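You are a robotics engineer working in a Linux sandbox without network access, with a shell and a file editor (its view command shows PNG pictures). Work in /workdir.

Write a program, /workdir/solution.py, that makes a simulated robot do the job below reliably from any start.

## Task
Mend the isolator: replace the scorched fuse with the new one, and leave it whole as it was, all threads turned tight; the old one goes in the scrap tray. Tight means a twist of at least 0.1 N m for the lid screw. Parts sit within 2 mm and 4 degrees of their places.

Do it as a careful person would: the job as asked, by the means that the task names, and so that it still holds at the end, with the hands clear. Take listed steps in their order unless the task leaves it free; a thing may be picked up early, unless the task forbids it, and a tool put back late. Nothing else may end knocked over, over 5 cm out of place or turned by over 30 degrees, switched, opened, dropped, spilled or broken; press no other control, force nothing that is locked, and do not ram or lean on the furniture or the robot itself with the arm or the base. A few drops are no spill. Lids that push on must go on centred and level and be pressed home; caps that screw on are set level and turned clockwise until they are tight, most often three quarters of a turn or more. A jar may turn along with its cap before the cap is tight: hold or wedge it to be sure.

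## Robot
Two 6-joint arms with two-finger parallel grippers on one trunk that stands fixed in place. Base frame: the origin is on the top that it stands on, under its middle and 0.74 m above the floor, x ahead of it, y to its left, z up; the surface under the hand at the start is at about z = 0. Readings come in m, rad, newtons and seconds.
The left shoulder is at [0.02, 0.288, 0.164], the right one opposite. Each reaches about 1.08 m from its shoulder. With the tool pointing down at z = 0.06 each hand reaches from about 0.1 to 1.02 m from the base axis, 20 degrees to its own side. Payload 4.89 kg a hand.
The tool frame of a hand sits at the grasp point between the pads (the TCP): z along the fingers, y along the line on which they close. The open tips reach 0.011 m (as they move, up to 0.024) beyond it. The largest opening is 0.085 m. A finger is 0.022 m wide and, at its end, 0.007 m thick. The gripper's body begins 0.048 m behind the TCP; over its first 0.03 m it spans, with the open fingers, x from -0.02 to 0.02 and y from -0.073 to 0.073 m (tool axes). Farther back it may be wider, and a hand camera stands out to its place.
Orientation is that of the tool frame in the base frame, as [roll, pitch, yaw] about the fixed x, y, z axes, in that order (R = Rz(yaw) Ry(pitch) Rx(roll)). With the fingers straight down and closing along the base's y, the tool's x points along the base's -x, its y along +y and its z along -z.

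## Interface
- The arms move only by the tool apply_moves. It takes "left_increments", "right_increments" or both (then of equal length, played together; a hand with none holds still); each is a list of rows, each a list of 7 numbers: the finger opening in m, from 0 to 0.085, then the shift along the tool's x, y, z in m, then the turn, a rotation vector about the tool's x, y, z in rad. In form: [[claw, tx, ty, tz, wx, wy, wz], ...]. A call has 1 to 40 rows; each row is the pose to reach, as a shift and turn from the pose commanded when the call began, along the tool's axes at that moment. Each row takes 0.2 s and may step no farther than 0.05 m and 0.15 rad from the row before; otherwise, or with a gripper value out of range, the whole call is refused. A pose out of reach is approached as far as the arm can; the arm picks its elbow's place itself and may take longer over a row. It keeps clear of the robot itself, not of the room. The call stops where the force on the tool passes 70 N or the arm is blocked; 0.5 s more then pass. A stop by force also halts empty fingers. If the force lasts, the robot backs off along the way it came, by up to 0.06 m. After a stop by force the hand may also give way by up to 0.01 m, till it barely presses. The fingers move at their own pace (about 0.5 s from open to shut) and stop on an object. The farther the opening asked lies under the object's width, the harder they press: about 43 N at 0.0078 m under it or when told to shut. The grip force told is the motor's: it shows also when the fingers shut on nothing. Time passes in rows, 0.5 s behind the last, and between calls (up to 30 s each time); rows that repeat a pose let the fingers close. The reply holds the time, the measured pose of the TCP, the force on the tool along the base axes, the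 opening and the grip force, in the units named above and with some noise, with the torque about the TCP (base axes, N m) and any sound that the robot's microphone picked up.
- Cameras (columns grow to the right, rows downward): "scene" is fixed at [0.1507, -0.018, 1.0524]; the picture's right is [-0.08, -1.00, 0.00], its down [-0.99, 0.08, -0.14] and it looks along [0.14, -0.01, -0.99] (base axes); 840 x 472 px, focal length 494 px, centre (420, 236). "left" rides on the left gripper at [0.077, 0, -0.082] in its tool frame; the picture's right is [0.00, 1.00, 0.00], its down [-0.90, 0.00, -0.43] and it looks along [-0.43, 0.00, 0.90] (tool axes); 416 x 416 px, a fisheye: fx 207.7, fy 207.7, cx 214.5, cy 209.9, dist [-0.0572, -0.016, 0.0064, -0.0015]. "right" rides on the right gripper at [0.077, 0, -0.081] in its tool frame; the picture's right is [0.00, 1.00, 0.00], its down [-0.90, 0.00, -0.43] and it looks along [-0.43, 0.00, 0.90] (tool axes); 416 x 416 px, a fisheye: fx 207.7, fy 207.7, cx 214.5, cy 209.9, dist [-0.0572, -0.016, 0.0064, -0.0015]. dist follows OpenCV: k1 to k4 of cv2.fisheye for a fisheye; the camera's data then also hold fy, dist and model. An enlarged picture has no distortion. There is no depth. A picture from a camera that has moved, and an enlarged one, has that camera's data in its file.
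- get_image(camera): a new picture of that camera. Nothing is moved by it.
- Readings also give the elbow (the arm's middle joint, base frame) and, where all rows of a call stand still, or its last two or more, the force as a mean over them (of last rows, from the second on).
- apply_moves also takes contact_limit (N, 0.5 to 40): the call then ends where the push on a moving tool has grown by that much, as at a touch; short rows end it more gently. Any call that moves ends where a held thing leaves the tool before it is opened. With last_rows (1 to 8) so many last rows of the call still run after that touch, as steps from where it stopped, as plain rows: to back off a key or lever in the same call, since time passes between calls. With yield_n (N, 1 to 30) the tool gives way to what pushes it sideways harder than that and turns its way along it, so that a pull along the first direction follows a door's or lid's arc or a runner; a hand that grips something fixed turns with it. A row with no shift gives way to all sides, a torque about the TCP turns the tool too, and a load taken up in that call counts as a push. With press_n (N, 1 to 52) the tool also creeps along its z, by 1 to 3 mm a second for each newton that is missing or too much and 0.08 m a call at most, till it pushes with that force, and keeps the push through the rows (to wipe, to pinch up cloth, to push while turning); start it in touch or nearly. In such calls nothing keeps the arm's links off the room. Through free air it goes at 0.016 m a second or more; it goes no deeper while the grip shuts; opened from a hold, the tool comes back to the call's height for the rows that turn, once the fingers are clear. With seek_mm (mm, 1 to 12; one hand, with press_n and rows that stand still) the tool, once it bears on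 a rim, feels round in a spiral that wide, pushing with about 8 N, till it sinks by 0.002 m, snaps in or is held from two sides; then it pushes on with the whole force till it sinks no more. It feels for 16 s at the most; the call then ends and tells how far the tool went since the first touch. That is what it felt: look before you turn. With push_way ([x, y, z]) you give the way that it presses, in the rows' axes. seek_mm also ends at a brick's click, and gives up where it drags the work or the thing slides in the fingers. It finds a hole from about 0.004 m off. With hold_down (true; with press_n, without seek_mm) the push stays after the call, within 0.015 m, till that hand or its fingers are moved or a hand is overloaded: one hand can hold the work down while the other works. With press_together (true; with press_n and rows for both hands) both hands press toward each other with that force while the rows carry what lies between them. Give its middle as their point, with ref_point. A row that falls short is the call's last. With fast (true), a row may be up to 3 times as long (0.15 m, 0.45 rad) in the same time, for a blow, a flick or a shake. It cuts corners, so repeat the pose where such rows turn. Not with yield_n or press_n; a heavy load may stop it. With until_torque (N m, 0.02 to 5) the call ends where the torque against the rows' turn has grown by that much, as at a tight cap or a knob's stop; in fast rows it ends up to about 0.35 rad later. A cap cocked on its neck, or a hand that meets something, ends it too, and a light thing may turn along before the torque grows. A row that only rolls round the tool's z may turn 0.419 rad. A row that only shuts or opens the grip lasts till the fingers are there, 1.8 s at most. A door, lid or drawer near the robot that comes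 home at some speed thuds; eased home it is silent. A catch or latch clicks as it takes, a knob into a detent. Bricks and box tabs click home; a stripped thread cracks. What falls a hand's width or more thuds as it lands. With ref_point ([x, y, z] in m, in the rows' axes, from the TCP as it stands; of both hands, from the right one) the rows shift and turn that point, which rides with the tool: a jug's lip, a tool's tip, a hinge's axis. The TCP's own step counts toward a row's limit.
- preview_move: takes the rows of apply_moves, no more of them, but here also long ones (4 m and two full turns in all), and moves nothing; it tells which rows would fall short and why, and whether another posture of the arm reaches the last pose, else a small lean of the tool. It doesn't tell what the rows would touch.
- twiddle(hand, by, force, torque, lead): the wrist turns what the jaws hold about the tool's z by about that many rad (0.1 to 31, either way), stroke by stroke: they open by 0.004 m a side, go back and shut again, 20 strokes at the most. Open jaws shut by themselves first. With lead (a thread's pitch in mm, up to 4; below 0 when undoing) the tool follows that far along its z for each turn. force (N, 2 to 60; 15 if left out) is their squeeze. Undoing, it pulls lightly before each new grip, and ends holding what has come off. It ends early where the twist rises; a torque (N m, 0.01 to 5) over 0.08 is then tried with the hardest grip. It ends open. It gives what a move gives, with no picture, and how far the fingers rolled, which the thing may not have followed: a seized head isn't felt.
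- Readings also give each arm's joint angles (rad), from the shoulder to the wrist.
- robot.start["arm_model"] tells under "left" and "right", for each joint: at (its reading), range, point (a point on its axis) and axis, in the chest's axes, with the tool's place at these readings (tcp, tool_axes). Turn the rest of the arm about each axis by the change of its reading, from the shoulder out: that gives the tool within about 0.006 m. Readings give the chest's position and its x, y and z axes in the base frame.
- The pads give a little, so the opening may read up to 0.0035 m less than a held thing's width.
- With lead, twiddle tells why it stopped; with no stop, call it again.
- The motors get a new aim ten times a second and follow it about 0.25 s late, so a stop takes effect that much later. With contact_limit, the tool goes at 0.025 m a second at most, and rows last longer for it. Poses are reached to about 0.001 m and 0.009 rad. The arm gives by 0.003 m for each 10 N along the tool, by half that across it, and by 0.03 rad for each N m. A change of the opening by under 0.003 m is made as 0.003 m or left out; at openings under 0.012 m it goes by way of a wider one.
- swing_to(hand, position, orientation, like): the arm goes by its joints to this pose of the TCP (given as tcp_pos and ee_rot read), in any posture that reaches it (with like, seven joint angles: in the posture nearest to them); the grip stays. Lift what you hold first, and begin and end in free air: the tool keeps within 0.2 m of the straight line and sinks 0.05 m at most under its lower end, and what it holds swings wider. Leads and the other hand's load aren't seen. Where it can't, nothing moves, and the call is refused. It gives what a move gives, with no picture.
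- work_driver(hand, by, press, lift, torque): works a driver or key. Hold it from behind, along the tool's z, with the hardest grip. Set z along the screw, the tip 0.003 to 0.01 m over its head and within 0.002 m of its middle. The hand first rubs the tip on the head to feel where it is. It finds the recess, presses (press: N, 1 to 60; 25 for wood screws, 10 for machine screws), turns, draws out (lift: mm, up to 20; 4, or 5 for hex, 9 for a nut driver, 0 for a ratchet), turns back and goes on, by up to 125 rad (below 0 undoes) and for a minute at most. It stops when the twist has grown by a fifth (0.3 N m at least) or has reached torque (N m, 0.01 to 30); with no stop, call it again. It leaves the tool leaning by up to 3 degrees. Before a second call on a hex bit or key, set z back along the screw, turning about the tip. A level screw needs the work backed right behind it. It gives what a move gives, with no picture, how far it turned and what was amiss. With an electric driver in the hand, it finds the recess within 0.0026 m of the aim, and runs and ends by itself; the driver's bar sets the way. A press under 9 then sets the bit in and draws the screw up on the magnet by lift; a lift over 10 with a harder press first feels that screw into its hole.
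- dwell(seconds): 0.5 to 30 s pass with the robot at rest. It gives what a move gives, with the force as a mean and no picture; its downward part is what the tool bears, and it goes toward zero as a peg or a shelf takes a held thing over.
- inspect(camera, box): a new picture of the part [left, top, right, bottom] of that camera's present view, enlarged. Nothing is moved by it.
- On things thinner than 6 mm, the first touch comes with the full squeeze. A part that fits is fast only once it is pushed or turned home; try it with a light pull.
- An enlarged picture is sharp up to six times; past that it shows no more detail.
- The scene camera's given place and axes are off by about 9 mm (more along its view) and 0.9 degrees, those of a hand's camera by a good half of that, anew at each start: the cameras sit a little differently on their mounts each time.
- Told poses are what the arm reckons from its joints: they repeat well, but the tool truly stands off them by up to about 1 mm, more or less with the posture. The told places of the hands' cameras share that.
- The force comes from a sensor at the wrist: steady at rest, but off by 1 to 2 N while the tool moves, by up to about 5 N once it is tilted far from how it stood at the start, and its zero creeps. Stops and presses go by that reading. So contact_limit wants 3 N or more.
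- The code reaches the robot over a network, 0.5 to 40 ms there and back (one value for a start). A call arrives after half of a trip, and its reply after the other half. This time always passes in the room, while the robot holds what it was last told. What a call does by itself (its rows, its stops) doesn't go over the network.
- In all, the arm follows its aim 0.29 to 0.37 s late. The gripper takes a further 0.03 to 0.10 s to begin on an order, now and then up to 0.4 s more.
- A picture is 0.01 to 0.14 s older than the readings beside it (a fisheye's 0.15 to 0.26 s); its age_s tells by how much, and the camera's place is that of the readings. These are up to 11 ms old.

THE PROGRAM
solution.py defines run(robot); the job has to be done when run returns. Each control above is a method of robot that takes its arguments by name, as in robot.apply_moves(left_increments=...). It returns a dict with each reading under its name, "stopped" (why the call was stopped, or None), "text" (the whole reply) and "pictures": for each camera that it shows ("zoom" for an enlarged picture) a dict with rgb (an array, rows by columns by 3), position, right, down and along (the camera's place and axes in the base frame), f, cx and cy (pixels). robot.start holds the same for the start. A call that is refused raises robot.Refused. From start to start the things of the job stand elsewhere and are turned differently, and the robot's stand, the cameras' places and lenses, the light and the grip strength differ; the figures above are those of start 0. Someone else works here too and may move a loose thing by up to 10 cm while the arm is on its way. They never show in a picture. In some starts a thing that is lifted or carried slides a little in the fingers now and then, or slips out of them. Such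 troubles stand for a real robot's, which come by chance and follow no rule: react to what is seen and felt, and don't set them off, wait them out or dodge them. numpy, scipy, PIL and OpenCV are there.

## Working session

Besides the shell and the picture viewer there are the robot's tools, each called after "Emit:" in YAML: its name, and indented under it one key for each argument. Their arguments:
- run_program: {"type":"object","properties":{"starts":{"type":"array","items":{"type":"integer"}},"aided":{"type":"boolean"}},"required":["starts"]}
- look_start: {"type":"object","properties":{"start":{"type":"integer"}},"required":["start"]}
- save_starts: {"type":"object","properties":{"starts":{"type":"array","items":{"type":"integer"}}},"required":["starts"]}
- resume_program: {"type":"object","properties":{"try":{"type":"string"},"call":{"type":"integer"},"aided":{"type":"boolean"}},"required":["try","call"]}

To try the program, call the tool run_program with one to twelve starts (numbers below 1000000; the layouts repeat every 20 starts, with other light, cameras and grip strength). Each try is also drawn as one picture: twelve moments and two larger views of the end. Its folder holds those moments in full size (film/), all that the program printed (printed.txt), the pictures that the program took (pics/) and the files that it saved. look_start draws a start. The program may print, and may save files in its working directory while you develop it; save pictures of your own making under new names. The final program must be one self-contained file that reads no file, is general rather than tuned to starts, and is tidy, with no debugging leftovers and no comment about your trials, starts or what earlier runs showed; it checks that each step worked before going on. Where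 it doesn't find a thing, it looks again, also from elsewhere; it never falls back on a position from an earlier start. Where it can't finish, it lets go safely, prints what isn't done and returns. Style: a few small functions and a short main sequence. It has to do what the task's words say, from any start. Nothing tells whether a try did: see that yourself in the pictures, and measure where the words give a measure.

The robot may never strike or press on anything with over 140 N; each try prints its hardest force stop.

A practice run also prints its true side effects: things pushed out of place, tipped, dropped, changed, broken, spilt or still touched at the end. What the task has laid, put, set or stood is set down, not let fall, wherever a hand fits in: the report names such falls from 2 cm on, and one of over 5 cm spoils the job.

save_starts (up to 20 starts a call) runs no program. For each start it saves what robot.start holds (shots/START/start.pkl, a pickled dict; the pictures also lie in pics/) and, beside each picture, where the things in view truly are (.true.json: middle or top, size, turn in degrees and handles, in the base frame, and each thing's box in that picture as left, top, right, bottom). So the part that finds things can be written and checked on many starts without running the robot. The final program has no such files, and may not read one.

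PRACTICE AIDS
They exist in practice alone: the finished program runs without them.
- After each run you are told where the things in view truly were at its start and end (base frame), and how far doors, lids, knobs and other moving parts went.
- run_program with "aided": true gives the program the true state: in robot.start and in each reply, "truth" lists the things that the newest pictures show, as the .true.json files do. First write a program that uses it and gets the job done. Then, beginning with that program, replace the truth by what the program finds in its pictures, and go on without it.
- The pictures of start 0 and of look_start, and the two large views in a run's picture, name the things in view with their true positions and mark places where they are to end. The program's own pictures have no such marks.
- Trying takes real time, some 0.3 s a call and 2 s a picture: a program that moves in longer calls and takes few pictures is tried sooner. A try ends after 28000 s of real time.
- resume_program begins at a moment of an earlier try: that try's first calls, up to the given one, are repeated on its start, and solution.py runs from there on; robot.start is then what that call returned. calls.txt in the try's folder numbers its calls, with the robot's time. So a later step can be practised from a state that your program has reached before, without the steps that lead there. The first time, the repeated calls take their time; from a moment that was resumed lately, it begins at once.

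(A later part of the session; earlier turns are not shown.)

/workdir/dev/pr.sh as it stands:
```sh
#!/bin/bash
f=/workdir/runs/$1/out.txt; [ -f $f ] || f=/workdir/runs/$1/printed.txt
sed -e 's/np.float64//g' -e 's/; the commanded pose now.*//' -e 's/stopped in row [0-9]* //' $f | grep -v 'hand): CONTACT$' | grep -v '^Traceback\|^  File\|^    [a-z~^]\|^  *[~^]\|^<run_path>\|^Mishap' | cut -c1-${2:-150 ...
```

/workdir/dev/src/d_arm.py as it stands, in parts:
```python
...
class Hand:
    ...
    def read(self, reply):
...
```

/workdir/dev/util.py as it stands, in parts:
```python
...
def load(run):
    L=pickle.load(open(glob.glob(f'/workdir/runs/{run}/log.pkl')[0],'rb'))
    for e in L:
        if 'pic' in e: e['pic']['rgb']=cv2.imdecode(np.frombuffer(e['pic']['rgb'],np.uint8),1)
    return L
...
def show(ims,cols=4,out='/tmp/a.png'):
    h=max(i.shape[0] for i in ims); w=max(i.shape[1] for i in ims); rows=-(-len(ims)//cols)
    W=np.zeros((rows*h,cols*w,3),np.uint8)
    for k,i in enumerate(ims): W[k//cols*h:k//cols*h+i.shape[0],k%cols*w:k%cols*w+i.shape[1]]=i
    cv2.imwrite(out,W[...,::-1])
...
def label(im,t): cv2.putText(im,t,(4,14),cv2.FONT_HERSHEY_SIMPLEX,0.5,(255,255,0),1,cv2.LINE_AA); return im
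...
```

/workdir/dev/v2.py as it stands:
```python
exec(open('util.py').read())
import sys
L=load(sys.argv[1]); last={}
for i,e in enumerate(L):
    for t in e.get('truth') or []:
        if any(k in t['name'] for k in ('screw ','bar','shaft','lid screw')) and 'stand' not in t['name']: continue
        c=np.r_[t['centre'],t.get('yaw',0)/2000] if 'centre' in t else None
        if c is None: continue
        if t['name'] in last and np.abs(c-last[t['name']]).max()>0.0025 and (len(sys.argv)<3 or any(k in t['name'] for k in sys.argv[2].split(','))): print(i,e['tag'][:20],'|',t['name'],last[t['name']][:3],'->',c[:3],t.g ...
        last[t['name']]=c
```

Emit:
run_program:
  starts: [1,4,5,7,8,9,12,14,15,16,17,19]
  aided: true

```text
start 1: the program ran to its end; ended at 707 s after 429 calls; force stops 0; side effects: none; picture: runs/040_start1/film.png
truly, at the start (base frame, m): isolator middle [0.201, -0.115, 0.026], turned -149.0 degrees; isolator lid middle [0.205, -0.12, 0.059], turned -149.0 degrees; new fuse middle [0.45, -0.232, 0.011], turned 31.0 degrees; lid screw middle [0.28, -0.075, 0.049], turned -149.0 degrees; lid screw middle [0.129, -0.166, 0.049], turned -149.0 degrees; orange service plug middle [0.164, -0.145, 0.057], turned -149.0 degrees; scrap top [0.32, 0.135, 0.004], turned -88.0 degrees; leaflet middle [0.645, -0.05, 0.133], turned -90.0 degrees; electric cross screwdriver middle [0.219, -0.465, 0.159], turned -105.0 degrees; way bar (green end pushed in: it drives in; red: o middle [0.215, -0.464, 0.108], slid to 0.005 (shut -0.005, open 0.005); tool block middle [0.22, -0.465, 0.035], turned -105.0 degrees; fuse rest middle [0.35, -0.305, 0.009], turned -87.0 degrees; screw stand middle [0.265, -0.305, 0.009], turned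 -92.0 degrees; return tags bin middle [0.695, 0.41, 0.04], turned -88.0 degrees; scrap tray middle [0.32, 0.135, 0.011], turned -88.0 degrees
truly, at the end (base frame, m): isolator middle [0.2, -0.117, 0.026], turned -150.0 degrees; isolator lid middle [0.204, -0.122, 0.059], turned -150.0 degrees; new fuse middle [0.229, -0.107, 0.027], turned 30.0 degrees; lid screw middle [0.127, -0.167, 0.049], turned -29.0 degrees; orange service plug middle [0.162, -0.147, 0.057], turned -150.0 degrees; scorched fuse middle [0.32, 0.135, 0.015], turned -88.0 degrees; scrap top [0.32, 0.135, 0.004], turned -88.0 degrees; electric cross screwdriver middle [0.222, -0.463, 0.159], turned -106.0 degrees; way bar (green end pushed in: it drives in; red: o middle [0.217, -0.462, 0.109], slid to 0.005 (shut -0.005, open 0.005); fuse rest middle [0.35, -0.305, 0.009], turned -87.0 degrees; screw stand middle [0.265, -0.305, 0.009], turned -92.0 degrees; tool block middle [0.22, -0.465, 0.035], turned -105.0 degrees
truly, parts that move: way bar (green end pushed in: it drives in; red: o slides from -5 (shut) to 5 (open) mm: 5 at the start, -5 to 5 on the way, 5 at the end; electric cross screwdriver shaft turns from 0 (shut) to 360 (open) degrees: -0 at the start, -95.4 to 6225.8 on the way, 3166.8 at the end
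['== end 429 707'] ['pinch new fuse 0.0005 0.036', 'mishap 235 402 the new fuse could not be gripped', 'choose 0.01 [ 0.2128 -0.1159  0.145 ]'] == end 429 707

start 4: the program ran to its end; ended at 184 s after 92 calls; force stops 0; side effects: none; picture: runs/040_start4/film.png
truly, at the start (base frame, m): isolator middle [0.17, -0.165, 0.026], turned -103.0 degrees; isolator lid middle [0.176, -0.167, 0.059], turned -103.0 degrees; new fuse middle [0.372, -0.278, 0.011], turned -36.0 degrees; lid screw middle [0.157, -0.253, 0.049], turned -103.0 degrees; orange service plug middle [0.165, -0.214, 0.057], turned -103.0 degrees; scrap top [0.32, 0.085, 0.004], turned -88.0 degrees; leaflet middle [0.615, -0.08, 0.133], turned -93.0 degrees; electric cross screwdriver middle [0.205, -0.509, 0.159], turned -89.0 degrees; way bar (green end pushed in: it drives in; red: o middle [0.2, -0.509, 0.108], slid to 0.005 (shut -0.005, open 0.005); fuse rest middle [0.35, -0.355, 0.009], turned -87.0 degrees; electric cross screwdriver shaft middle [0.205, -0.509, 0.055], turned to -0.0 degrees (shut 0.0, open 360.0); tool block middle [0.206, -0.509, 0.035], turned -89.0 degrees; screw stand middle [0.265, -0.355, 0.009], turned -92.0 degrees; scrap tray middle [0.32, 0.085, 0.011], turned -88.0 degrees
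truly, at the end (base frame, m): isolator middle [0.17, -0.165, 0.026], turned -103.0 degrees; isolator lid middle [0.176, -0.167, 0.059], turned -103.0 degrees; new fuse middle [0.372, -0.278, 0.011], turned -36.0 degrees; lid screw middle [0.195, -0.081, 0.049], turned -103.0 degrees; lid screw middle [0.157, -0.253, 0.049], turned -103.0 degrees; orange service plug middle [0.31, -0.192, 0.027], turned 81.0 degrees; scrap top [0.32, 0.085, 0.004], turned -88.0 degrees; electric cross screwdriver middle [0.205, -0.509, 0.159], turned -89.0 degrees; fuse rest middle [0.35, -0.355, 0.009], turned -87.0 degrees; way bar (green end pushed in: it drives in; red: o middle [0.2, -0.509, 0.108], slid to 0.005 (shut -0.005, open 0.005); screw stand middle [0.265, -0.355, 0.009], turned -92.0 degrees; tool block middle [0.206, -0.509, 0.035], turned -89.0 degrees; leaflet middle [0.615, -0.08, 0.133], turned -93.0 degrees
truly, parts that move: way bar (green end pushed in: it drives in; red: o slides from -5 (shut) to 5 (open) mm: 5 at the start, 5 to 5 on the way, 5 at the end; electric cross screwdriver shaft turns from 0 (shut) to 360 (open) degrees: -0 at the start, -0 to -0 on the way, -0 at the end
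['== end 92 184'] ['DROP plug carry 2 0.0101', 'mishap 52 97 something slipped out of the fingers', 'choose 0.001 [ 0.3138 -0.1697  0.0552]', 'choose -0.016 [ 0.2039 -0.5402  0.306 ]', 'mishap 85 170 there is no room for the arm'] == end 92 184

start 5: the program ran to its end; ended at 1738 s after 1169 calls; force stops 0; side effects: none; picture: runs/040_start5/film.png
truly, at the start (base frame, m): isolator middle [0.353, -0.095, 0.026], turned -56.0 degrees; isolator lid middle [0.358, -0.092, 0.059], turned -56.0 degrees; new fuse middle [0.155, -0.167, 0.011], turned -105.0 degrees; lid screw middle [0.309, -0.019, 0.049], turned -56.0 degrees; lid screw middle [0.407, -0.165, 0.049], turned -56.0 degrees; orange service plug middle [0.385, -0.131, 0.057], turned -56.0 degrees; scrap top [0.32, 0.135, 0.004], turned -88.0 degrees; electric cross screwdriver middle [0.325, -0.479, 0.159], turned -93.0 degrees; leaflet middle [0.624, -0.009, 0.133], turned -96.0 degrees; way bar (green end pushed in: it drives in; red: o middle [0.321, -0.479, 0.108], slid to 0.005 (shut -0.005, open 0.005); electric cross screwdriver shaft middle [0.326, -0.479, 0.055], turned to -0.0 degrees (shut 0.0, open 360.0); fuse rest middle [0.35, -0.305, 0.009], turned -87.0 degrees; tool block middle [0.326, -0.479, 0.035], turned -93.0 degrees; return tags bin middle [0.695, 0.41, 0.04], turned -88.0 degrees; scrap tray middle [0.32, 0.135, 0.011], turned -88.0 degrees; screw stand middle [0.265, -0.305, 0.009], turned -92.0 degrees
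truly, at the end (base frame, m): isolator middle [0.351, -0.096, 0.026], turned -55.0 degrees; isolator lid middle [0.36, -0.088, 0.063], turned -52.0 degrees; lid screw middle [0.306, -0.02, 0.053], turned 107.0 degrees; lid screw middle [0.414, -0.157, 0.052], turned -123.0 degrees; orange service plug middle [0.45, 0.01, 0.027], turned -56.0 degrees; scorched fuse middle [0.32, 0.134, 0.015], turned -88.0 degrees; scrap top [0.32, 0.135, 0.004], turned -88.0 degrees; electric cross screwdriver middle [0.324, -0.482, 0.159], turned -93.0 degrees; way bar (green end pushed in: it drives in; red: o middle [0.319, -0.481, 0.108], slid to 0.005 (shut -0.005, open 0.005); electric cross screwdriver shaft middle [0.325, -0.481, 0.055], turned to -100520.7 degrees (shut 0.0, open 360.0); fuse rest middle [0.35, -0.305, 0.009], turned -87.0 degrees; screw stand middle [0.265, -0.305, 0.009], turned -92.0 degrees; tool block middle [0.326, -0.48, 0.035], turned -93.0 degrees
truly, parts that move: way bar (green end pushed in: it drives in; red: o slides from -5 (shut) to 5 (open) mm: 5 at the start, -5 to 5 on the way, 5 at the end; electric cross screwdriver shaft turns from 0 (shut) to 360 (open) degrees: -0 at the start, -100521 to 5212 on the way, -100521 at the end
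['== end 1169 1738'] ['DROP lid lift 0.09 -0.0051', 'mishap 142 231 something slipped out of the fingers', 'mishap 163 271 the lid does not come out', 'choose 0.01 [ 0.352  -0.087   0.1454]', 'choose 0.01 [ 0.3508 -0.086   0.1454]'] == end 1169 1738

start 7: the program ran to its end; ended at 906 s after 542 calls; force stops 0; side effects: none; picture: runs/040_start7/film.png
truly, at the start (base frame, m): isolator middle [0.308, -0.137, 0.026], turned -19.0 degrees; isolator lid middle [0.31, -0.131, 0.059], turned -19.0 degrees; new fuse middle [0.411, -0.443, 0.011], turned -136.0 degrees; lid screw middle [0.227, -0.102, 0.049], turned -19.0 degrees; lid screw middle [0.393, -0.16, 0.049], turned -19.0 degrees; orange service plug middle [0.355, -0.146, 0.057], turned -19.0 degrees; scrap top [0.37, 0.135, 0.004], turned -88.0 degrees; electric cross screwdriver middle [0.306, -0.442, 0.159], turned -73.0 degrees; leaflet middle [0.655, -0.124, 0.133], turned -91.0 degrees; scrap tray middle [0.37, 0.135, 0.011], turned -88.0 degrees; electric cross screwdriver shaft middle [0.307, -0.442, 0.055], turned to -0.0 degrees (shut 0.0, open 360.0); fuse rest middle [0.4, -0.305, 0.009], turned -87.0 degrees; tool block middle [0.307, -0.442, 0.035], turned -73.0 degrees
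truly, at the end (base frame, m): isolator middle [0.307, -0.138, 0.026], turned -20.0 degrees; isolator lid middle [0.309, -0.131, 0.059], turned -20.0 degrees; new fuse middle [0.282, -0.122, 0.027], turned 160.0 degrees; lid screw middle [0.227, -0.102, 0.049], turned -21.0 degrees; lid screw middle [0.392, -0.162, 0.049], turned 101.0 degrees; orange service plug middle [0.355, -0.148, 0.057], turned -20.0 degrees; scorched fuse middle [0.37, 0.136, 0.015], turned -88.0 degrees; scrap top [0.37, 0.135, 0.004], turned -88.0 degrees; electric cross screwdriver middle [0.31, -0.441, 0.159], turned -73.0 degrees; way bar (green end pushed in: it drives in; red: o middle [0.304, -0.443, 0.109], slid to 0.005 (shut -0.005, open 0.005); fuse rest middle [0.4, -0.305, 0.009], turned -87.0 degrees; tool block middle [0.307, -0.443, 0.035], turned -73.0 degrees; screw stand middle [0.315, -0.305, 0.009], turned -92.0 degrees; leaflet middle [0.655, -0.124, 0.133], turned -91.0 degrees
truly, parts that move: electric cross screwdriver shaft turns from 0 (shut) to 360 (open) degrees: -0 at the start, -109.2 to 6107.6 on the way, 2992.3 at the end; way bar (green end pushed in: it drives in; red: o slides from -5 (shut) to 5 (open) mm: 5 at the start, -5 to 5 on the way, 5 at the end
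['== end 542 906'] ['pinch new fuse 0.0 0.0711', 'choose 0.01 [ 0.2998 -0.1272  0.145 ]', 'DROP plug carry 2 0.0073', 'mishap 488 803 something slipped out of the fingers', 'tight -0.003 [ 0.3579 -0.0802  0.17  ]'] == end 542 906

start 8: the program ran to its end; ended at 799 s after 454 calls; force stops 0; side effects: none; picture: runs/040_start8/film.png
truly, at the start (base frame, m): isolator middle [0.163, -0.173, 0.026], turned -152.0 degrees; isolator lid middle [0.166, -0.178, 0.059], turned -152.0 degrees; new fuse middle [0.347, -0.125, 0.011], turned 67.0 degrees; lid screw middle [0.243, -0.136, 0.049], turned -152.0 degrees; lid screw middle [0.088, -0.22, 0.049], turned -152.0 degrees; orange service plug middle [0.123, -0.201, 0.057], turned -152.0 degrees; scrap top [0.37, 0.085, 0.004], turned -88.0 degrees; electric cross screwdriver middle [0.364, -0.539, 0.159], turned -110.0 degrees; way bar (green end pushed in: it drives in; red: o middle [0.359, -0.537, 0.108], slid to 0.005 (shut -0.005, open 0.005); electric cross screwdriver shaft middle [0.365, -0.539, 0.055], turned to -0.0 degrees (shut 0.0, open 360.0); tool block middle [0.365, -0.539, 0.035], turned -110.0 degrees; fuse rest middle [0.4, -0.355, 0.009], turned -87.0 degrees; scrap tray middle [0.37, 0.085, 0.011], turned -88.0 degrees; screw stand middle [0.315, -0.355, 0.009], turned -92.0 degrees; leaflet middle [0.7, -0.155, 0.133], turned -92.0 degrees
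truly, at the end (base frame, m): isolator middle [0.158, -0.175, 0.026], turned -152.0 degrees; isolator lid middle [0.16, -0.181, 0.059], turned -152.0 degrees; new fuse middle [0.188, -0.167, 0.027], turned 28.0 degrees; lid screw middle [0.239, -0.14, 0.049], turned 111.0 degrees; lid screw middle [0.083, -0.222, 0.049], turned -151.0 degrees; orange service plug middle [0.119, -0.203, 0.057], turned -152.0 degrees; scorched fuse middle [0.37, 0.085, 0.015], turned -178.0 degrees; scrap top [0.37, 0.085, 0.004], turned -88.0 degrees; electric cross screwdriver middle [0.364, -0.541, 0.159], turned -110.0 degrees; way bar (green end pushed in: it drives in; red: o middle [0.36, -0.539, 0.108], slid to 0.005 (shut -0.005, open 0.005); fuse rest middle [0.4, -0.355, 0.009], turned -87.0 degrees; screw stand middle [0.315, -0.355, 0.009], turned -92.0 degrees; electric cross screwdriver shaft middle [0.365, -0.54, 0.055], turned to 1774.0 degrees (shut 0.0, open 360.0); tool block middle [0.364, -0.539, 0.035], turned -110.0 degrees
truly, parts that move: way bar (green end pushed in: it drives in; red: o slides from -5 (shut) to 5 (open) mm: 5 at the start, -5 to 5 on the way, 5 at the end; electric cross screwdriver shaft turns from 0 (shut) to 360 (open) degrees: -0 at the start, -0 to 4918.7 on the way, 1774 at the end
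['== end 454 799'] ['choose 0.01 [ 0.1738 -0.1727  0.145 ]', 'DROP new fuse carry 2 -0.0103', 'mishap 223 388 something slipped out of the fingers', 'pinch new fuse 0.0006 0.036', 'choose 0.01 [ 0.1692 -0.1743  0.145 ]'] == end 454 799

start 9: the program ran to its end; ended at 693 s after 410 calls; force stops 0; side effects: none; picture: runs/040_start9/film.png
truly, at the start (base frame, m): isolator middle [0.311, -0.123, 0.026], turned -91.0 degrees; isolator lid middle [0.318, -0.123, 0.059], turned -91.0 degrees; new fuse middle [0.436, -0.213, 0.011], turned 161.0 degrees; lid screw middle [0.32, -0.035, 0.049], turned -91.0 degrees; lid screw middle [0.316, -0.211, 0.049], turned -91.0 degrees; orange service plug middle [0.317, -0.171, 0.057], turned -91.0 degrees; scrap top [0.32, 0.135, 0.004], turned -88.0 degrees; leaflet middle [0.646, -0.176, 0.133], turned -94.0 degrees; scrap tray middle [0.32, 0.135, 0.011], turned -88.0 degrees; fuse rest middle [0.35, -0.305, 0.009], turned -87.0 degrees; return tags bin middle [0.695, 0.41, 0.04], turned -88.0 degrees
truly, at the end (base frame, m): isolator middle [0.31, -0.123, 0.026], turned -92.0 degrees; isolator lid middle [0.317, -0.123, 0.059], turned -92.0 degrees; new fuse middle [0.318, -0.093, 0.027], turned -92.0 degrees; lid screw middle [0.319, -0.035, 0.049], turned -38.0 degrees; lid screw middle [0.314, -0.211, 0.049], turned -57.0 degrees; orange service plug middle [0.315, -0.171, 0.057], turned -92.0 degrees; scorched fuse middle [0.321, 0.134, 0.015], turned -88.0 degrees; scrap top [0.32, 0.135, 0.004], turned -88.0 degrees; electric cross screwdriver middle [0.212, -0.491, 0.159], turned -115.0 degrees; way bar (green end pushed in: it drives in; red: o middle [0.207, -0.49,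 0.109], slid to 0.005 (shut -0.005, open 0.005); fuse rest middle [0.35, -0.305, 0.009], turned -87.0 degrees; screw stand middle [0.265, -0.305, 0.009], turned -92.0 degrees; leaflet middle [0.646, -0.176, 0.133], turned -94.0 degrees; tool block middle [0.212, -0.493, 0.035], turned -115.0 degrees
truly, parts that move: electric cross screwdriver shaft turns from 0 (shut) to 360 (open) degrees: -0 at the start, -0 to 6406.8 on the way, 3255.9 at the end; way bar (green end pushed in: it drives in; red: o slides from -5 (shut) to 5 (open) mm: 5 at the start, -5 to 5 on the way, 5 at the end
['== end 410 693'] ['DROP guard carry 3 -0.0055', 'mishap 233 389 something slipped out of the fingers', 'choose 0.004 [ 0.4272 -0.0359  0.1365]'] == end 410 693

start 12: the program ran to its end; ended at 731 s after 438 calls; force stops 0; side effects: none; picture: runs/040_start12/film.png
truly, at the start (base frame, m): isolator middle [0.426, -0.039, 0.026], turned -110.0 degrees; isolator lid middle [0.432, -0.041, 0.059], turned -110.0 degrees; new fuse middle [0.373, -0.189, 0.011], turned 30.0 degrees; lid screw middle [0.463, 0.041, 0.049], turned -110.0 degrees; lid screw middle [0.402, -0.124, 0.049], turned -110.0 degrees; orange service plug middle [0.416, -0.086, 0.057], turned -110.0 degrees; scrap top [0.37, 0.185, 0.004], turned -88.0 degrees; leaflet middle [0.689, -0.122, 0.133], turned -90.0 degrees; fuse rest middle [0.41, -0.295, 0.009], turned -68.0 degrees; scrap tray middle [0.37, 0.185, 0.011], turned -88.0 degrees; screw stand middle [0.315, -0.255, 0.009], turned -92.0 degrees; electric cross screwdriver middle [0.244, -0.431, 0.159], turned -114.0 degrees; way bar (green end pushed in: it drives in; red: o middle [0.24, -0.429, 0.108], slid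 to 0.005 (shut -0.005, open 0.005); tool block middle [0.245, -0.432, 0.035], turned -114.0 degrees; return tags bin middle [0.745, 0.46, 0.04], turned -88.0 degrees
truly, at the end (base frame, m): isolator middle [0.425, -0.039, 0.026], turned -111.0 degrees; isolator lid middle [0.432, -0.041, 0.059], turned -111.0 degrees; new fuse middle [0.442, -0.013, 0.027], turned 69.0 degrees; lid screw middle [0.462, 0.041, 0.049], turned -156.0 degrees; lid screw middle [0.4, -0.124, 0.049], turned -97.0 degrees; orange service plug middle [0.414, -0.086, 0.057], turned -111.0 degrees; scorched fuse middle [0.37, 0.186, 0.015], turned -88.0 degrees; scrap top [0.37, 0.185, 0.004], turned -88.0 degrees; electric cross screwdriver middle [0.245, -0.433, 0.159], turned -114.0 degrees; way bar (green end pushed in: it drives in; red: o middle [0.24, -0.43, 0.109], slid to 0.005 (shut -0.005, open 0.005); fuse rest middle [0.41, -0.295, 0.009], turned -68.0 degrees; screw stand middle [0.315, -0.255, 0.009], turned -92.0 degrees; tool block middle [0.245, -0.432, 0.035], turned -114.0 degrees
truly, parts that move: way bar (green end pushed in: it drives in; red: o slides from -5 (shut) to 5 (open) mm: 5 at the start, -5 to 5 on the way, 5 at the end; electric cross screwdriver shaft turns from 0 (shut) to 360 (open) degrees: -0 at the start, -0 to 5569.7 on the way, 2374.4 at the end
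['== end 438 731'] ['choose 0.004 [ 0.3722 -0.1906  0.1365]', 'choose 0.004 [ 0.3726 -0.1888  0.1365]', 'DROP new fuse lower 0.065 -0.007', 'mishap 218 372 something slipped out of the fingers', 'choose 0.01 [ 0.4352 -0.033   0.145 ]'] == end 438 731

start 14: the program ran to its end; ended at 713 s after 420 calls; force stops 0; side effects: none; picture: runs/040_start14/film.png
truly, at the start (base frame, m): isolator middle [0.313, -0.09, 0.026], turned -88.0 degrees; isolator lid middle [0.319, -0.09, 0.059], turned -88.0 degrees; lid screw middle [0.317, -0.002, 0.049], turned -88.0 degrees; lid screw middle [0.322, -0.178, 0.049], turned -88.0 degrees; orange service plug middle [0.32, -0.138, 0.057], turned -88.0 degrees; scrap top [0.32, 0.135, 0.004], turned -88.0 degrees; leaflet middle [0.527, -0.136, 0.133], turned -94.0 degrees; scrap tray middle [0.32, 0.135, 0.011], turned -88.0 degrees; return tags bin middle [0.695, 0.41, 0.04], turned -88.0 degrees; fuse rest middle [0.35, -0.305, 0.009], turned -87.0 degrees
truly, at the end (base frame, m): isolator middle [0.312, -0.091, 0.026], turned -89.0 degrees; isolator lid middle [0.319, -0.091, 0.059], turned -89.0 degrees; lid screw middle [0.317, -0.003, 0.049], turned -86.0 degrees; lid screw middle [0.32, -0.178, 0.049], turned -35.0 degrees; orange service plug middle [0.319, -0.138, 0.057], turned -89.0 degrees; scorched fuse middle [0.319, 0.136, 0.015], turned -88.0 degrees; scrap top [0.32, 0.135, 0.004], turned -88.0 degrees; electric cross screwdriver middle [0.251, -0.468, 0.159], turned -83.0 degrees; leaflet middle [0.527, -0.136, 0.133], turned -94.0 degrees; fuse rest middle [0.35, -0.305, 0.009], turned -87.0 degrees; screw stand middle [0.265, -0.305, 0.009], turned -92.0 degrees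; tool block middle [0.249, -0.468, 0.035], turned -84.0 degrees
truly, parts that move: way bar (green end pushed in: it drives in; red: o slides from -5 (shut) to 5 (open) mm: 5 at the start, -5 to 5 on the way, 5 at the end; electric cross screwdriver shaft turns from 0 (shut) to 360 (open) degrees: -0 at the start, -0 to 6031.7 on the way, 2802.9 at the end
['== end 420 713'] ['DROP guard carry 4 0.0049', 'mishap 166 288 something slipped out of the fingers', 'short [ 1.112   0.63   -3.1902]', 'choose 0.01 [ 0.3176 -0.0811  0.145 ]'] == end 420 713

start 15: the program ran to its end; ended at 654 s after 422 calls; force stops 0; side effects: none; picture: runs/040_start15/film.png
truly, at the start (base frame, m): isolator middle [0.354, -0.095, 0.026], turned -108.0 degrees; isolator lid middle [0.36, -0.097, 0.059], turned -108.0 degrees; new fuse middle [0.422, -0.352, 0.011], turned -177.0 degrees; lid screw middle [0.387, -0.013, 0.049], turned -108.0 degrees; lid screw middle [0.333, -0.181, 0.049], turned -108.0 degrees; orange service plug middle [0.345, -0.143, 0.057], turned -108.0 degrees; scrap top [0.32, 0.135, 0.004], turned -88.0 degrees; electric cross screwdriver middle [0.421, -0.46, 0.159], turned -77.0 degrees; way bar (green end pushed in: it drives in; red: o middle [0.416, -0.461, 0.108], slid to 0.005 (shut -0.005, open 0.005); leaflet middle [0.598, -0.131, 0.133], turned -97.0 degrees; scrap tray middle [0.32, 0.135, 0.011], turned -88.0 degrees; tool block middle [0.422, -0.46, 0.035], turned -77.0 degrees; return tags bin middle [0.695, 0.41, 0.04], turned -88.0 degrees; fuse rest middle [0.35, -0.305, 0.009], turned -87.0 degrees
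truly, at the end (base frame, m): isolator middle [0.354, -0.095, 0.026], turned -109.0 degrees; isolator lid middle [0.36, -0.097, 0.059], turned -109.0 degrees; new fuse middle [0.37, -0.069, 0.027], turned -109.0 degrees; lid screw middle [0.388, -0.014, 0.049], turned 89.0 degrees; lid screw middle [0.331, -0.181, 0.049], turned 104.0 degrees; orange service plug middle [0.344, -0.143, 0.057], turned -108.0 degrees; scorched fuse middle [0.32, 0.136, 0.015], turned -88.0 degrees; scrap top [0.32, 0.135, 0.004], turned -88.0 degrees; electric cross screwdriver middle [0.421, -0.458, 0.159], turned -76.0 degrees; fuse rest middle [0.35, -0.305, 0.009], turned -87.0 degrees; tool block middle [0.421, -0.459, 0.035], turned -77.0 degrees; screw stand middle [0.265, -0.305, 0.009], turned -92.0 degrees; leaflet middle [0.598, -0.131, 0.133], turned -97.0 degrees
truly, parts that move: way bar (green end pushed in: it drives in; red: o slides from -5 (shut) to 5 (open) mm: 5 at the start, -5 to 5 on the way, 5 at the end; electric cross screwdriver shaft turns from 0 (shut) to 360 (open) degrees: -0 at the start, -0 to 4520.8 on the way, 1363.5 at the end
['== end 422 654'] ['choose 0.01 [ 0.3631 -0.0888  0.145 ]', 'choose 0.01 [ 0.3626 -0.0884  0.145 ]'] == end 422 654

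start 16: the program ran to its end; ended at 665 s after 407 calls; force stops 0; side effects: none; picture: runs/040_start16/film.png
truly, at the start (base frame, m): isolator middle [0.269, -0.114, 0.026], turned -105.0 degrees; isolator lid middle [0.275, -0.115, 0.059], turned -105.0 degrees; new fuse middle [0.101, -0.041, 0.011], turned -80.0 degrees; lid screw middle [0.298, -0.03, 0.049], turned -105.0 degrees; lid screw middle [0.253, -0.2, 0.049], turned -105.0 degrees; orange service plug middle [0.263, -0.162, 0.057], turned -105.0 degrees; scrap top [0.22, 0.135, 0.004], turned -88.0 degrees; leaflet middle [0.528, -0.07, 0.133], turned -90.0 degrees; electric cross screwdriver middle [0.211, -0.453, 0.159], turned -109.0 degrees; way bar (green end pushed in: it drives in; red: o middle [0.207, -0.452, 0.108], slid to 0.005 (shut -0.005, open 0.005); fuse rest middle [0.25, -0.305, 0.009], turned -87.0 degrees; electric cross screwdriver shaft middle [0.212, -0.454, 0.055], turned to -0.0 degrees (shut 0.0, open 360.0)
truly, at the end (base frame, m): isolator middle [0.268, -0.114, 0.026], turned -106.0 degrees; isolator lid middle [0.275, -0.116, 0.059], turned -106.0 degrees; lid screw middle [0.298, -0.031, 0.049], turned 178.0 degrees; lid screw middle [0.251, -0.2, 0.049], turned 51.0 degrees; orange service plug middle [0.262, -0.162, 0.057], turned -106.0 degrees; scorched fuse middle [0.218, 0.136, 0.015], turned -88.0 degrees; scrap top [0.22, 0.135, 0.004], turned -88.0 degrees; electric cross screwdriver middle [0.213, -0.451, 0.159], turned -109.0 degrees; way bar (green end pushed in: it drives in; red: o middle [0.208, -0.45, 0.109], slid to 0.005 (shut -0.005, open 0.005); fuse rest middle [0.25, -0.305, 0.009], turned -87.0 degrees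; leaflet middle [0.528, -0.07, 0.133], turned -90.0 degrees; tool block middle [0.212, -0.454, 0.035], turned -109.0 degrees; return tags bin middle [0.595, 0.41, 0.04], turned -88.0 degrees; screw stand middle [0.165, -0.305, 0.009], turned -92.0 degrees
truly, parts that move: way bar (green end pushed in: it drives in; red: o slides from -5 (shut) to 5 (open) mm: 5 at the start, -5 to 5 on the way, 5 at the end; electric cross screwdriver shaft turns from 0 (shut) to 360 (open) degrees: -0 at the start, -0 to 7063.5 on the way, 3900.7 at the end
['== end 407 665'] [] == end 407 665

start 17: the program ran to its end; ended at 743 s after 435 calls; force stops 0; side effects: none; picture: runs/040_start17/film.png
truly, at the start (base frame, m): isolator middle [0.176, -0.079, 0.026], turned -102.0 degrees; isolator lid middle [0.183, -0.081, 0.059], turned -102.0 degrees; new fuse middle [0.498, -0.3, 0.011], turned -158.0 degrees; lid screw middle [0.2, 0.006, 0.049], turned -102.0 degrees; lid screw middle [0.165, -0.167, 0.049], turned -102.0 degrees; orange service plug middle [0.173, -0.128, 0.057], turned -102.0 degrees; scrap top [0.407, 0.022, 0.004], turned -176.0 degrees; leaflet middle [0.665, 0.02, 0.133], turned -91.0 degrees; electric cross screwdriver middle [0.351, -0.413, 0.159], turned -91.0 degrees; way bar (green end pushed in: it drives in; red: o middle [0.347, -0.413, 0.108], slid to 0.005 (shut -0.005, open 0.005); scrap tray middle [0.407, 0.022, 0.011], turned -176.0 degrees; tool block middle [0.352, -0.413, 0.035], turned -91.0 degrees; fuse rest middle [0.4, -0.255, 0.009], turned -87.0 degrees; screw stand middle [0.315, -0.255, 0.009], turned -92.0 degrees
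truly, at the end (base frame, m): isolator middle [0.177, -0.079, 0.026], turned -103.0 degrees; isolator lid middle [0.184, -0.081, 0.059], turned -103.0 degrees; new fuse middle [0.19, -0.051, 0.027], turned -103.0 degrees; lid screw middle [0.203, 0.005, 0.049], turned -180.0 degrees; lid screw middle [0.164, -0.166, 0.049], turned 179.0 degrees; orange service plug middle [0.172, -0.127, 0.057], turned -103.0 degrees; scorched fuse middle [0.408, 0.022, 0.015], turned -176.0 degrees; scrap top [0.407, 0.022, 0.004], turned -176.0 degrees; electric cross screwdriver middle [0.35, -0.415, 0.159], turned -91.0 degrees; way bar (green end pushed in: it drives in; red: o middle [0.346, -0.414, 0.108], slid to 0.005 (shut -0.005, open 0.005); tool block middle [0.352, -0.413, 0.035], turned -91.0 degrees; fuse rest middle [0.4, -0.255, 0.009], turned -87.0 degrees; screw stand middle [0.315, -0.255, 0.009], turned -92.0 degrees
truly, parts that move: way bar (green end pushed in: it drives in; red: o slides from -5 (shut) to 5 (open) mm: 5 at the start, -5 to 5 on the way, 5 at the end; electric cross screwdriver shaft turns from 0 (shut) to 360 (open) degrees: -0 at the start, -0 to 5073.1 on the way, 1903.8 at the end
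['== end 435 743'] ['mishap 46 88 something slipped out of the fingers', 'choose 0.01 [ 0.1847 -0.071   0.145 ]', 'DROP lid lower 0.085 0.0064', 'mishap 302 517 something slipped out of the fingers', 'mishap 323 559 the lid does not come out'] == end 435 743

start 19: the program ran to its end; ended at 803 s after 460 calls; force stops 0; side effects: none; picture: runs/040_start19/film.png
truly, at the start (base frame, m): isolator middle [0.251, -0.098, 0.026], turned -111.0 degrees; isolator lid middle [0.258, -0.101, 0.059], turned -111.0 degrees; new fuse middle [0.059, -0.172, 0.011], turned 172.0 degrees; lid screw middle [0.289, -0.018, 0.049], turned -111.0 degrees; lid screw middle [0.226, -0.183, 0.049], turned -111.0 degrees; orange service plug middle [0.241, -0.145, 0.057], turned -111.0 degrees; scrap top [0.22, 0.135, 0.004], turned -88.0 degrees; leaflet middle [0.518, 0.001, 0.133], turned -80.0 degrees; electric cross screwdriver middle [0.253, -0.456, 0.159], turned -118.0 degrees; way bar (green end pushed in: it drives in; red: o middle [0.249, -0.454, 0.108], slid to 0.005 (shut -0.005, open 0.005); tool block middle [0.254, -0.457, 0.035], turned -118.0 degrees; fuse rest middle [0.25, -0.305, 0.009], turned -87.0 degrees; screw stand middle [0.165, -0.305, 0.009], turned -92.0 degrees
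truly, at the end (base frame, m): isolator middle [0.25, -0.099, 0.026], turned -111.0 degrees; isolator lid middle [0.257, -0.101, 0.059], turned -111.0 degrees; lid screw middle [0.289, -0.019, 0.049], turned 127.0 degrees; lid screw middle [0.224, -0.183, 0.049], turned -145.0 degrees; orange service plug middle [0.239, -0.146, 0.057], turned -111.0 degrees; scorched fuse middle [0.227, 0.136, 0.015], turned 92.0 degrees; scrap top [0.22, 0.135, 0.004], turned -88.0 degrees; electric cross screwdriver middle [0.256, -0.455, 0.159], turned -118.0 degrees; way bar (green end pushed in: it drives in; red: o middle [0.251, -0.453, 0.109], slid to 0.005 (shut -0.005, open 0.005); fuse rest middle [0.25, -0.305, 0.009], turned -87.0 degrees; tool block middle [0.254, -0.457, 0.035], turned -118.0 degrees; return tags bin middle [0.595, 0.41, 0.04], turned -88.0 degrees; screw stand middle [0.165, -0.305, 0.009], turned -92.0 degrees; leaflet middle [0.518, 0.001, 0.133], turned -80.0 degrees
truly, parts that move: way bar (green end pushed in: it drives in; red: o slides from -5 (shut) to 5 (open) mm: 5 at the start, -5 to 5 on the way, 5 at the end; electric cross screwdriver shaft turns from 0 (shut) to 360 (open) degrees: -0 at the start, -101.8 to 5374.7 on the way, 2231.3 at the end
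['== end 460 803'] ['DROP scorched fuse carry 5 0.0101', 'mishap 197 339 something slipped out of the fingers', 'tight -0.014 [0.2306 0.0559 0.17  ]', 'choose 0.01 [ 0.2611 -0.0925  0.145 ]', 'choose 0.01 [ 0.261  -0.0925  0.145 ]'] == end 460 803
```

```bash
cd /workdir/dev; ./pr.sh 040_start4 200 | sed -n '8,50p'; echo; ./pr.sh 040_start5 200 | grep -v '   run\|   tip\|   sight\|gauge screw\|   bias' | sed -n '30,120p'
```

```text
== pull the plug 25 47
   sight lid [0.4567 0.2839] [-0.06  0.75  0.76]
grasp        [34 t64] r p[ 0.1652 -0.2136  0.0883] F[0.2 0.3 0.7] M[-0.09  0.07  0.01] gap 0.016
   bias plug [-0.1559  0.0137  0.9576] 0.6
hold touch   [41 t77] l p[ 0.1862 -0.1261  0.098 ] F[ 0.5 -0.4  1.7] M[ 0.12  0.08 -0.05] gap 0.0
    [0.0445 0.3141 3.192 ]
   [43 t82] heard: pop
!! DROP plug carry 2 0.0101
!! mishap 52 97 something slipped out of the fingers
   fallen plug 0.04 0.91 [ 0.2605 -0.1539  0.0122] [-8.5828 78.845 ]
      T [('orange servi', [0.287, -0.157, 0.017], 172.0, 77, None)]
   fallen plug 0.04 0.96 [ 0.2605 -0.1531  0.0121] [-9.0251 79.3046]
      T [('orange servi', [0.287, -0.157, 0.017], 172.0, 77, None)]
grasp        [75 t148] r p[ 0.3105 -0.1599  0.0427] F[ 0.8 -1.4 -0.1] M[ 0.2   0.1  -0.08] gap 0.04
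!! choose 0.001 [ 0.3138 -0.1697  0.0552]
   gauge plug [0.01 0.18 0.18] [ 1.9 -0.6 -1.5] [ 1.9 -0.6 -1.6]
   settled [ 0.0866 -0.0187 14.2419]
   touched [ 0.3702 -0.4697  0.9458] [-2.9 -2.2  3.8]
== undo the screws and take the lid off 85 170
!! choose -0.016 [ 0.2039 -0.5402  0.306 ]
!! mishap 85 170 there is no room for the arm
!! choose -0.016 [ 0.2039 -0.5402  0.306 ]
!! mishap 86 172 there is no room for the arm
!! choose -0.016 [ 0.2039 -0.5402  0.306 ]
!! mishap 87 173 there is no room for the arm
!! choose -0.016 [ 0.2039 -0.5402  0.306 ]
!! mishap 88 175 there is no room for the arm
!! choose -0.016 [ 0.2039 -0.5402  0.306 ]
!! mishap 89 176 there is no room for the arm
Not done: undo the screws and take the lid off; take the guard off; put the scorched fuse in the scrap tray; press the new fuse in; put the guard back; put the lid back; tighten the lid screws; press 
== end 92 184

grasp        [173 t287] r p[ 0.3298 -0.4787  0.1999] F[-0.3  0.4  0.1] M[-0.06  0.02 -0.03] gap 0.0421
bar          [185 t314] l p[ 0.2773 -0.0958  0.2349] F[ 2.7 -0.3 -0.3] M[0.   0.06 0.02] gap 0.0853
   touch [-0.3772  0.3141  5.9728]
   [202 t336] heard: click
   touch [0.7652 0.1733 6.9566]
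   [219 t355] heard: click
   stow [-0.2838 -0.6956  6.9015] [-0.1  0.2 -3.1]
grasp        [243 t389] r p[ 0.3517 -0.0836  0.0811] F[-1.   0.7  2.2] M[-0.42 -0.08 -0.07] gap 0.012
   gauge lid [0.87 0.88 0.88] [-0.  -0.1 -0.7] [-0.  -0.1 -0.7]
   settled [ 0.0865  0.097  14.1963]
   touched [0.5261 0.1578 0.8045] [0.3 0.5 0.9]
== take the guard off 253 408
grasp        [261 t421] r p[ 0.3393 -0.068   0.0565] F[0.3 0.2 0.3] M[-0.01  0.03  0.  ] gap 0.0439
   gauge guard [0.36 0.95 0.95] [ 0.4 -0.  -0.9] [ 0.4  0.  -0.9]
   settled [-0.0038  0.1826 13.8924]
   touched [ 0.1018 -0.2167  1.487 ] [-0.4  0.6  1.3]
== put the scorched fuse in the scrap tray 271 438
grasp        [280 t455] r p[ 0.3406 -0.069   0.0433] F[-1.8 -1.3  0.4] M[0.   0.07 0.05] gap 0.0216
hold touch   [286 t466] l p[ 0.2967 -0.006   0.0766] F[ 0.2 -0.4  0.4] M[0.06 0.06 0.04] gap 0.0
    [0.6822 0.2348 0.3198]
   [288 t470] heard: pop
   gauge scorched fuse [0.04 0.6  0.61] [-4.8  3.3  4.7] [-6.9  5.5  9.9]
   settled [-0.7984  0.3523 14.0089]
   touched [ 0.7338  0.6695 -0.4742] [ 0.3 -0.4  0.7]
== press the new fuse in 304 496
!! choose 0.01 [ 0.352  -0.087   0.1454]
grasp        [316 t518] r p[ 0.1561 -0.1603  0.0283] F[ 0.2 -0.3  0.2] M[0.04 0.02 0.  ] gap 0.0216
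   gauge new fuse [0.25 0.75 0.63] [-0.6 -0.2  0. ] [-4.4  2.  -4.3]
   settled [-0.2561 -0.4969 14.3101]
   touched [-0.2754  0.2571  0.2225] [1.  0.2 0.8]
!! choose 0.01 [ 0.3508 -0.086   0.1454]
grasp        [339 t556] r p[ 0.2489 -0.1902  0.0266] F[-0.2 -0.1  0.7] M[ 0.05  0.   -0.01] gap 0.0216
   gauge new fuse [0.11 0.19 0.22] [-1.3  0.2 -1.5] [-1.9  0.6 -2. ]
   settled [-0.228   0.0257 16.4354]
   touched [-0.2933  0.17    7.5362] [-0.3 -0.8 -0.5]
   pressed [-0.041   0.3422  6.8364] [-2.3 -2.3  8.4]
   [352 t578] heard: snap
   pushed 20 [-0.2727  0.286  -0.7633] [-3.6 -2.3 13.9]
== put the guard back 354 582
!! choose 0.01 [ 0.3508 -0.0858  0.1454]
grasp        [363 t598] r p[0.4509 0.2293 0.0257] F[ 0.  -0.1  0.2] M[0.   0.   0.01] gap 0.0439
   gauge guard [0.95 0.93 0.93] [-0.1  0.1  0.6] [-0.1  0.   0.7]
   settled [ 0.3144 -0.5373 16.541 ]
   touched [0.2144 0.5627 0.341 ] [ 0.5 -0.2  1.1]
   pressed [ 0.3441  0.5012 -0.1607] [-1.  -0.3  7.4]
== put the lid back 377 621
grasp        [385 t638] r p[ 0.5615 -0.3661  0.0347] F[ 0.2 -0.6  0.2] M[ 0.08 -0.03 -0.02] gap 0.012
   gauge lid [0.96 0.97 0.97] [-0.1 -0.4 -0.4] [-0.1 -0.4 -0.4]
   settled [-0.4694  0.6029 17.9525]
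   touched [1.6115 0.0996 6.8636] [ 3.   1.3 -0.6]
   pressed [1.6167 0.4812 4.4039] [0.6 2.5 6.1]
   pushed 15 [1.3239 1.0704 3.4631] [ 0.3  1.4 14.3]
!! mishap 402 666 the lid does not come out
== tighten the lid screws 403 668
grasp        [412 t683] r p[ 0.3285 -0.4766  0.1995] F[ 0.1 -1.1  0.1] M[ 0.14 -0.01  0.01] gap 0.0421
   [424 t710] heard: click
bar          [424 t710] l p[ 0.3227 -0.0958  0.234 ] F[-3.7  0.3  0.5] M[ 0.01 -0.18  0.25] gap 0.0853
   touch [-0.1242 -0.4171  9.0956]
   touch [1.0504 0.0652 1.8185]
bar          [486 t794] l p[ 0.3225 -0.0958  0.2349] F[-5.1 -1.  -0.3] M[-0.03 -0.17  0.31] gap 0.0853
   touch [0.4955 0.2516 1.0227]
   touch [ 0.6148 -0.1962  0.6897]
!! mishap 540 861 a lid screw does not turn
   stow [-0.2269 -0.2376  7.1009] [ 0.7 -0.1 -3.6]
grasp        [565 t896] r p[ 0.3255 -0.4808  0.2005] F[ 0.6 -0.3 -0.5] M[ 0.02  0.1  -0.02] gap 0.0421
bar          [577 t923] l p[ 0.322  -0.0956  0.2351] F[-1.5  0.5  0.3] M[-0.03 -0.1   0.18] gap 0.0853
   touch [0.4526 1.2087 2.0122]
   touch [ 0.2715 -0.5726  4.0071]
bar          [639 t1007] l p[ 0.3229 -0.0958  0.2343] F[-3.7  0.3  0.7] M[ 0.04 -0.09  0.14] gap 0.0853
   touch [-0.4299 -0.2407  1.3713]
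   touch [0.0515 0.4581 0.6248]
!! mishap 693 1074 a lid screw does not turn
   stow [-0.3703  0.3215  7.089 ] [ 0.8 -0.4 -3. ]
grasp        [715 t1106] r p[ 0.3273 -0.4793  0.1995] F[ 0.6 -0.2 -0.2] M[ 0.09  0.15 -0.05] gap 0.0421
bar          [727 t1133] l p[ 0.3223 -0.0955  0.2344] F[-1.9 -0.4  0.3] M[ 0.03 -0.12  0.21] gap 0.0853
   touch [-0.1994  1.0391  1.5222]
   touch [-0.4333  1.5431  0.9564]
bar          [789 t1218] l p[ 0.3227 -0.0957  0.2344] F[-3.8 -0.6 -0.4] M[-0.05 -0.14  0.22] gap 0.0853
   touch [ 1.1367 -0.0293  3.5302]
   touch [-0.476  -0.5884  1.4322]
!! mishap 843 1284 a lid screw does not turn
   stow [ 0.0486 -0.3867  6.8   ] [ 1.3  0.5 -4. ]
grasp        [869 t1320] r p[ 0.328  -0.478   0.1993] F[ 0.8 -0.5 -0.8] M[ 0.04  0.12 -0.04] gap 0.0421
bar          [881 t1347] l p[ 0.3229 -0.0955  0.2339] F[-5.  -0.3  0.5] M[ 0.02 -0.19  0.33] gap 0.0853
   touch [0.0455 1.7399 3.4377]
   touch [-1.0595  0.7939  0.8069]
bar          [943 t1432] l p[ 0.3226 -0.096   0.2341] F[-4.6  0.1 -0.1] M[-0.07 -0.14  0.25] gap 0.0853
   touch [0.1744 0.1065 3.6726]
   touch [-0.2421 -0.1228  1.6678]
!! mishap 997 1498 a lid screw does not turn
   stow [0.3061 0.2188 6.8152] [ 0.8 -0.1 -3.7]
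```

```bash
cd /workdir/dev; ./pr.sh 040_start5 200 | sed -n '/put the lid back/,/tighten/p'; python3 v2.py 040_start5 lid | tail -8; grep -h -A9 'put the lid back' ../runs/040_start{1,7,8,9,12,14,15,16,19}/out.txt | grep 'sight\|touched\|pressed\|pushed' | cut -c1-110 | grep -v 'sight lid'; cat > /tmp/g.py <<'EOF'
exec(open('util.py').read())
L=load('040_start5'); ims=[]
for i,e in enumerate(L):
    if e['tag'].startswith('put the lid') or (e['tag'].startswith('tighten') and len(ims)<8):
        ims.append(label(cv2.resize(e['pic']['rgb'],(330,330)),f"{i} {e.get('kind')} {e.get('part')}"))
        print(i,[(t['name'][:12],t['centre'],t['yaw'],t.get('tilt')) for t in e['truth'] if 'lid' in t['name'] or t['name']=='isolator'])
show(ims,4)
EOF
python3 /tmp/g.py
```

```text
== put the lid back 377 621
   sight isolator [ 0.0403 -0.085 ] [0.09 0.53 0.89]
   sight lid [0.1377 0.0347] [-0.05  0.82  0.63]
grasp        [385 t638] r p[ 0.5615 -0.3661  0.0347] F[ 0.2 -0.6  0.2] M[ 0.08 -0.03 -0.02] gap 0.012
   bias lid [ 0.049  -0.2626  0.3044] 0.79
   gauge lid [0.96 0.97 0.97] [-0.1 -0.4 -0.4] [-0.1 -0.4 -0.4]
   settled [-0.4694  0.6029 17.9525]
   touched [1.6115 0.0996 6.8636] [ 3.   1.3 -0.6]
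   pressed [1.6167 0.4812 4.4039] [0.6 2.5 6.1]
   pushed 15 [1.3239 1.0704 3.4631] [ 0.3  1.4 14.3]
!! mishap 402 666 the lid does not come out
== tighten the lid screws 403 668
50 undo the screws and  | isolator lid [ 0.358 -0.092  0.059] -> [ 0.57  -0.37   0.071] -20.0 1 hand [ 0.5603 -0.3661  0.0934]
51 take the guard off | isolator lid [ 0.57  -0.37   0.071] -> [ 0.57  -0.37   0.013] -20.0 0 hand [ 0.3398 -0.0693  0.1667]
73 put the lid back | isolator lid [ 0.571 -0.369  0.013] -> [ 0.358 -0.093  0.124] -54.0 1 hand [ 0.3521 -0.085   0.1452]
74 tighten the lid scre | isolator lid [ 0.358 -0.093  0.124] -> [ 0.359 -0.092  0.063] -53.0 2 hand [ 0.3258 -0.4484  0.3046]
81 tighten the lid scre | isolator lid [ 0.359 -0.092  0.063] -> [ 0.359 -0.089  0.062] -53.0 3 hand [ 0.4026 -0.1541  0.2862]
   sight isolator [-0.1164  0.1368] [-0.03  0.86  0.85]
   touched [0.2018 0.0743 5.4633] [ 0.6  0.2 -1.4]
   pressed [-0.1779 -0.094   2.5485] [-4.4 -3.9  5. ]
   sight isolator [-0.2048 -0.46  ] [-0.01  0.71  0.87]
   touched [-0.7041 -0.0658  4.8122] [ 2.9 -1.1 -5.8]
   pressed [0.9122 0.5717 0.7918] [ 2.  -1.1  2. ]
   sight isolator [-0.0647  0.0875] [0.06 0.83 0.88]
   touched [0.1793 0.1659 2.9001] [-0.5  0.6 -0.1]
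   pressed [0.4696 0.5572 0.442 ] [1.  0.4 4.4]
   sight isolator [ 0.2359 -0.0593] [-0.04  0.69  0.88]
   touched [-0.5657 -0.0551  0.5307] [ 0.3 -0.2 -0.9]
   pressed [-0.3226  0.4141  0.1112] [-0.9  1.1  7.6]
   sight isolator [0.2806 0.2338] [-0.03  0.86  0.89]
   touched [-0.1005  0.2419  0.3205] [ 0.2  0.3 -1.1]
   sight isolator [ 0.0597 -0.1513] [0.02 0.74 0.89]
   touched [0.546  0.2314 0.301 ] [-0.8  0.2 -0.7]
   pressed [ 0.6208  0.6308 -0.1991] [-1.6  0.5  4.7]
   sight isolator [-0.0808  0.026 ] [-0.09  0.78  0.89]
   touched [-0.2585  0.4848  2.7404] [ 0.4 -0.2 -1.2]
   pressed [0.7332 0.9044 0.1014] [-0.8 -0.1  5.9]
   sight isolator [-0.1277 -0.1066] [0.03 0.84 0.9 ]
   touched [0.1006 0.4278 4.1992] [ 0.1  0.1 -1. ]
   pressed [1.0233 0.7679 0.0801] [-1.5  0.7  8.6]
   sight isolator [0.2178 0.0776] [-0.06  0.85  0.9 ]
   touched [-0.3266 -0.7455  4.1202] [-0.2 -0.1 -1.4]
   pressed [0.4017 0.3714 0.2608] [-0.1  0.1  2.6]
70 [('isolator', [0.352, -0.096, 0.026], -55.0, 0), ('isolator lid', [0.57, -0.37, 0.013], -20.0, 0), ('lid screw', [0.487, -0.339, 0.011], 145.0, 0), ('lid screw', [0.653, -0.402, 0.011], -178.0, 0)]
71 [('isolator', [0.352, -0.096, 0.026], -55.0, 0), ('isolator lid', [0.57, -0.37, 0.013], -20.0, 0), ('lid screw', [0.487, -0.339, 0.011], 145.0, 0), ('lid screw', [0.653, -0.402, 0.011], -178.0, 0)]
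72 [('isolator', [0.352, -0.096, 0.026], -55.0, 0), ('isolator lid', [0.571, -0.369, 0.013], -20.0, 0), ('lid screw', [0.487, -0.339, 0.011], 145.0, 0), ('lid screw', [0.653, -0.401, 0.011], -178.0, 0)]
73 [('isolator', [0.352, -0.096, 0.026], -55.0, 0), ('isolator lid', [0.358, -0.093, 0.124], -54.0, 1), ('lid screw', [0.306, -0.022, 0.114], 111.0, 1), ('lid screw', [0.41, -0.165, 0.113], 148.0, 1)]
74 [('isolator', [0.351, -0.096, 0.026], -55.0, 0), ('isolator lid', [0.359, -0.092, 0.063], -53.0, 2), ('lid screw', [0.306, -0.02, 0.053], 108.0, 0), ('lid screw', [0.412, -0.163, 0.059], 120.0, 34)]
75 [('isolator', [0.351, -0.096, 0.026], -55.0, 0), ('isolator lid', [0.359, -0.092, 0.063], -53.0, 2), ('lid screw', [0.306, -0.02, 0.053], 108.0, 0), ('lid screw', [0.412, -0.163, 0.059], 120.0, 34)]
76 [('isolator', [0.351, -0.096, 0.026], -55.0, 0), ('isolator lid', [0.359, -0.092, 0.063], -53.0, 2), ('lid screw', [0.306, -0.02, 0.053], 108.0, 0), ('lid screw', [0.412, -0.163, 0.059], 120.0, 34)]
77 [('isolator', [0.351, -0.096, 0.026], -55.0, 0), ('isolator lid', [0.359, -0.092, 0.063], -53.0, 2), ('lid screw', [0.306, -0.02, 0.053], 108.0, 0), ('lid screw', [0.412, -0.163, 0.059], 120.0, 34)]
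```

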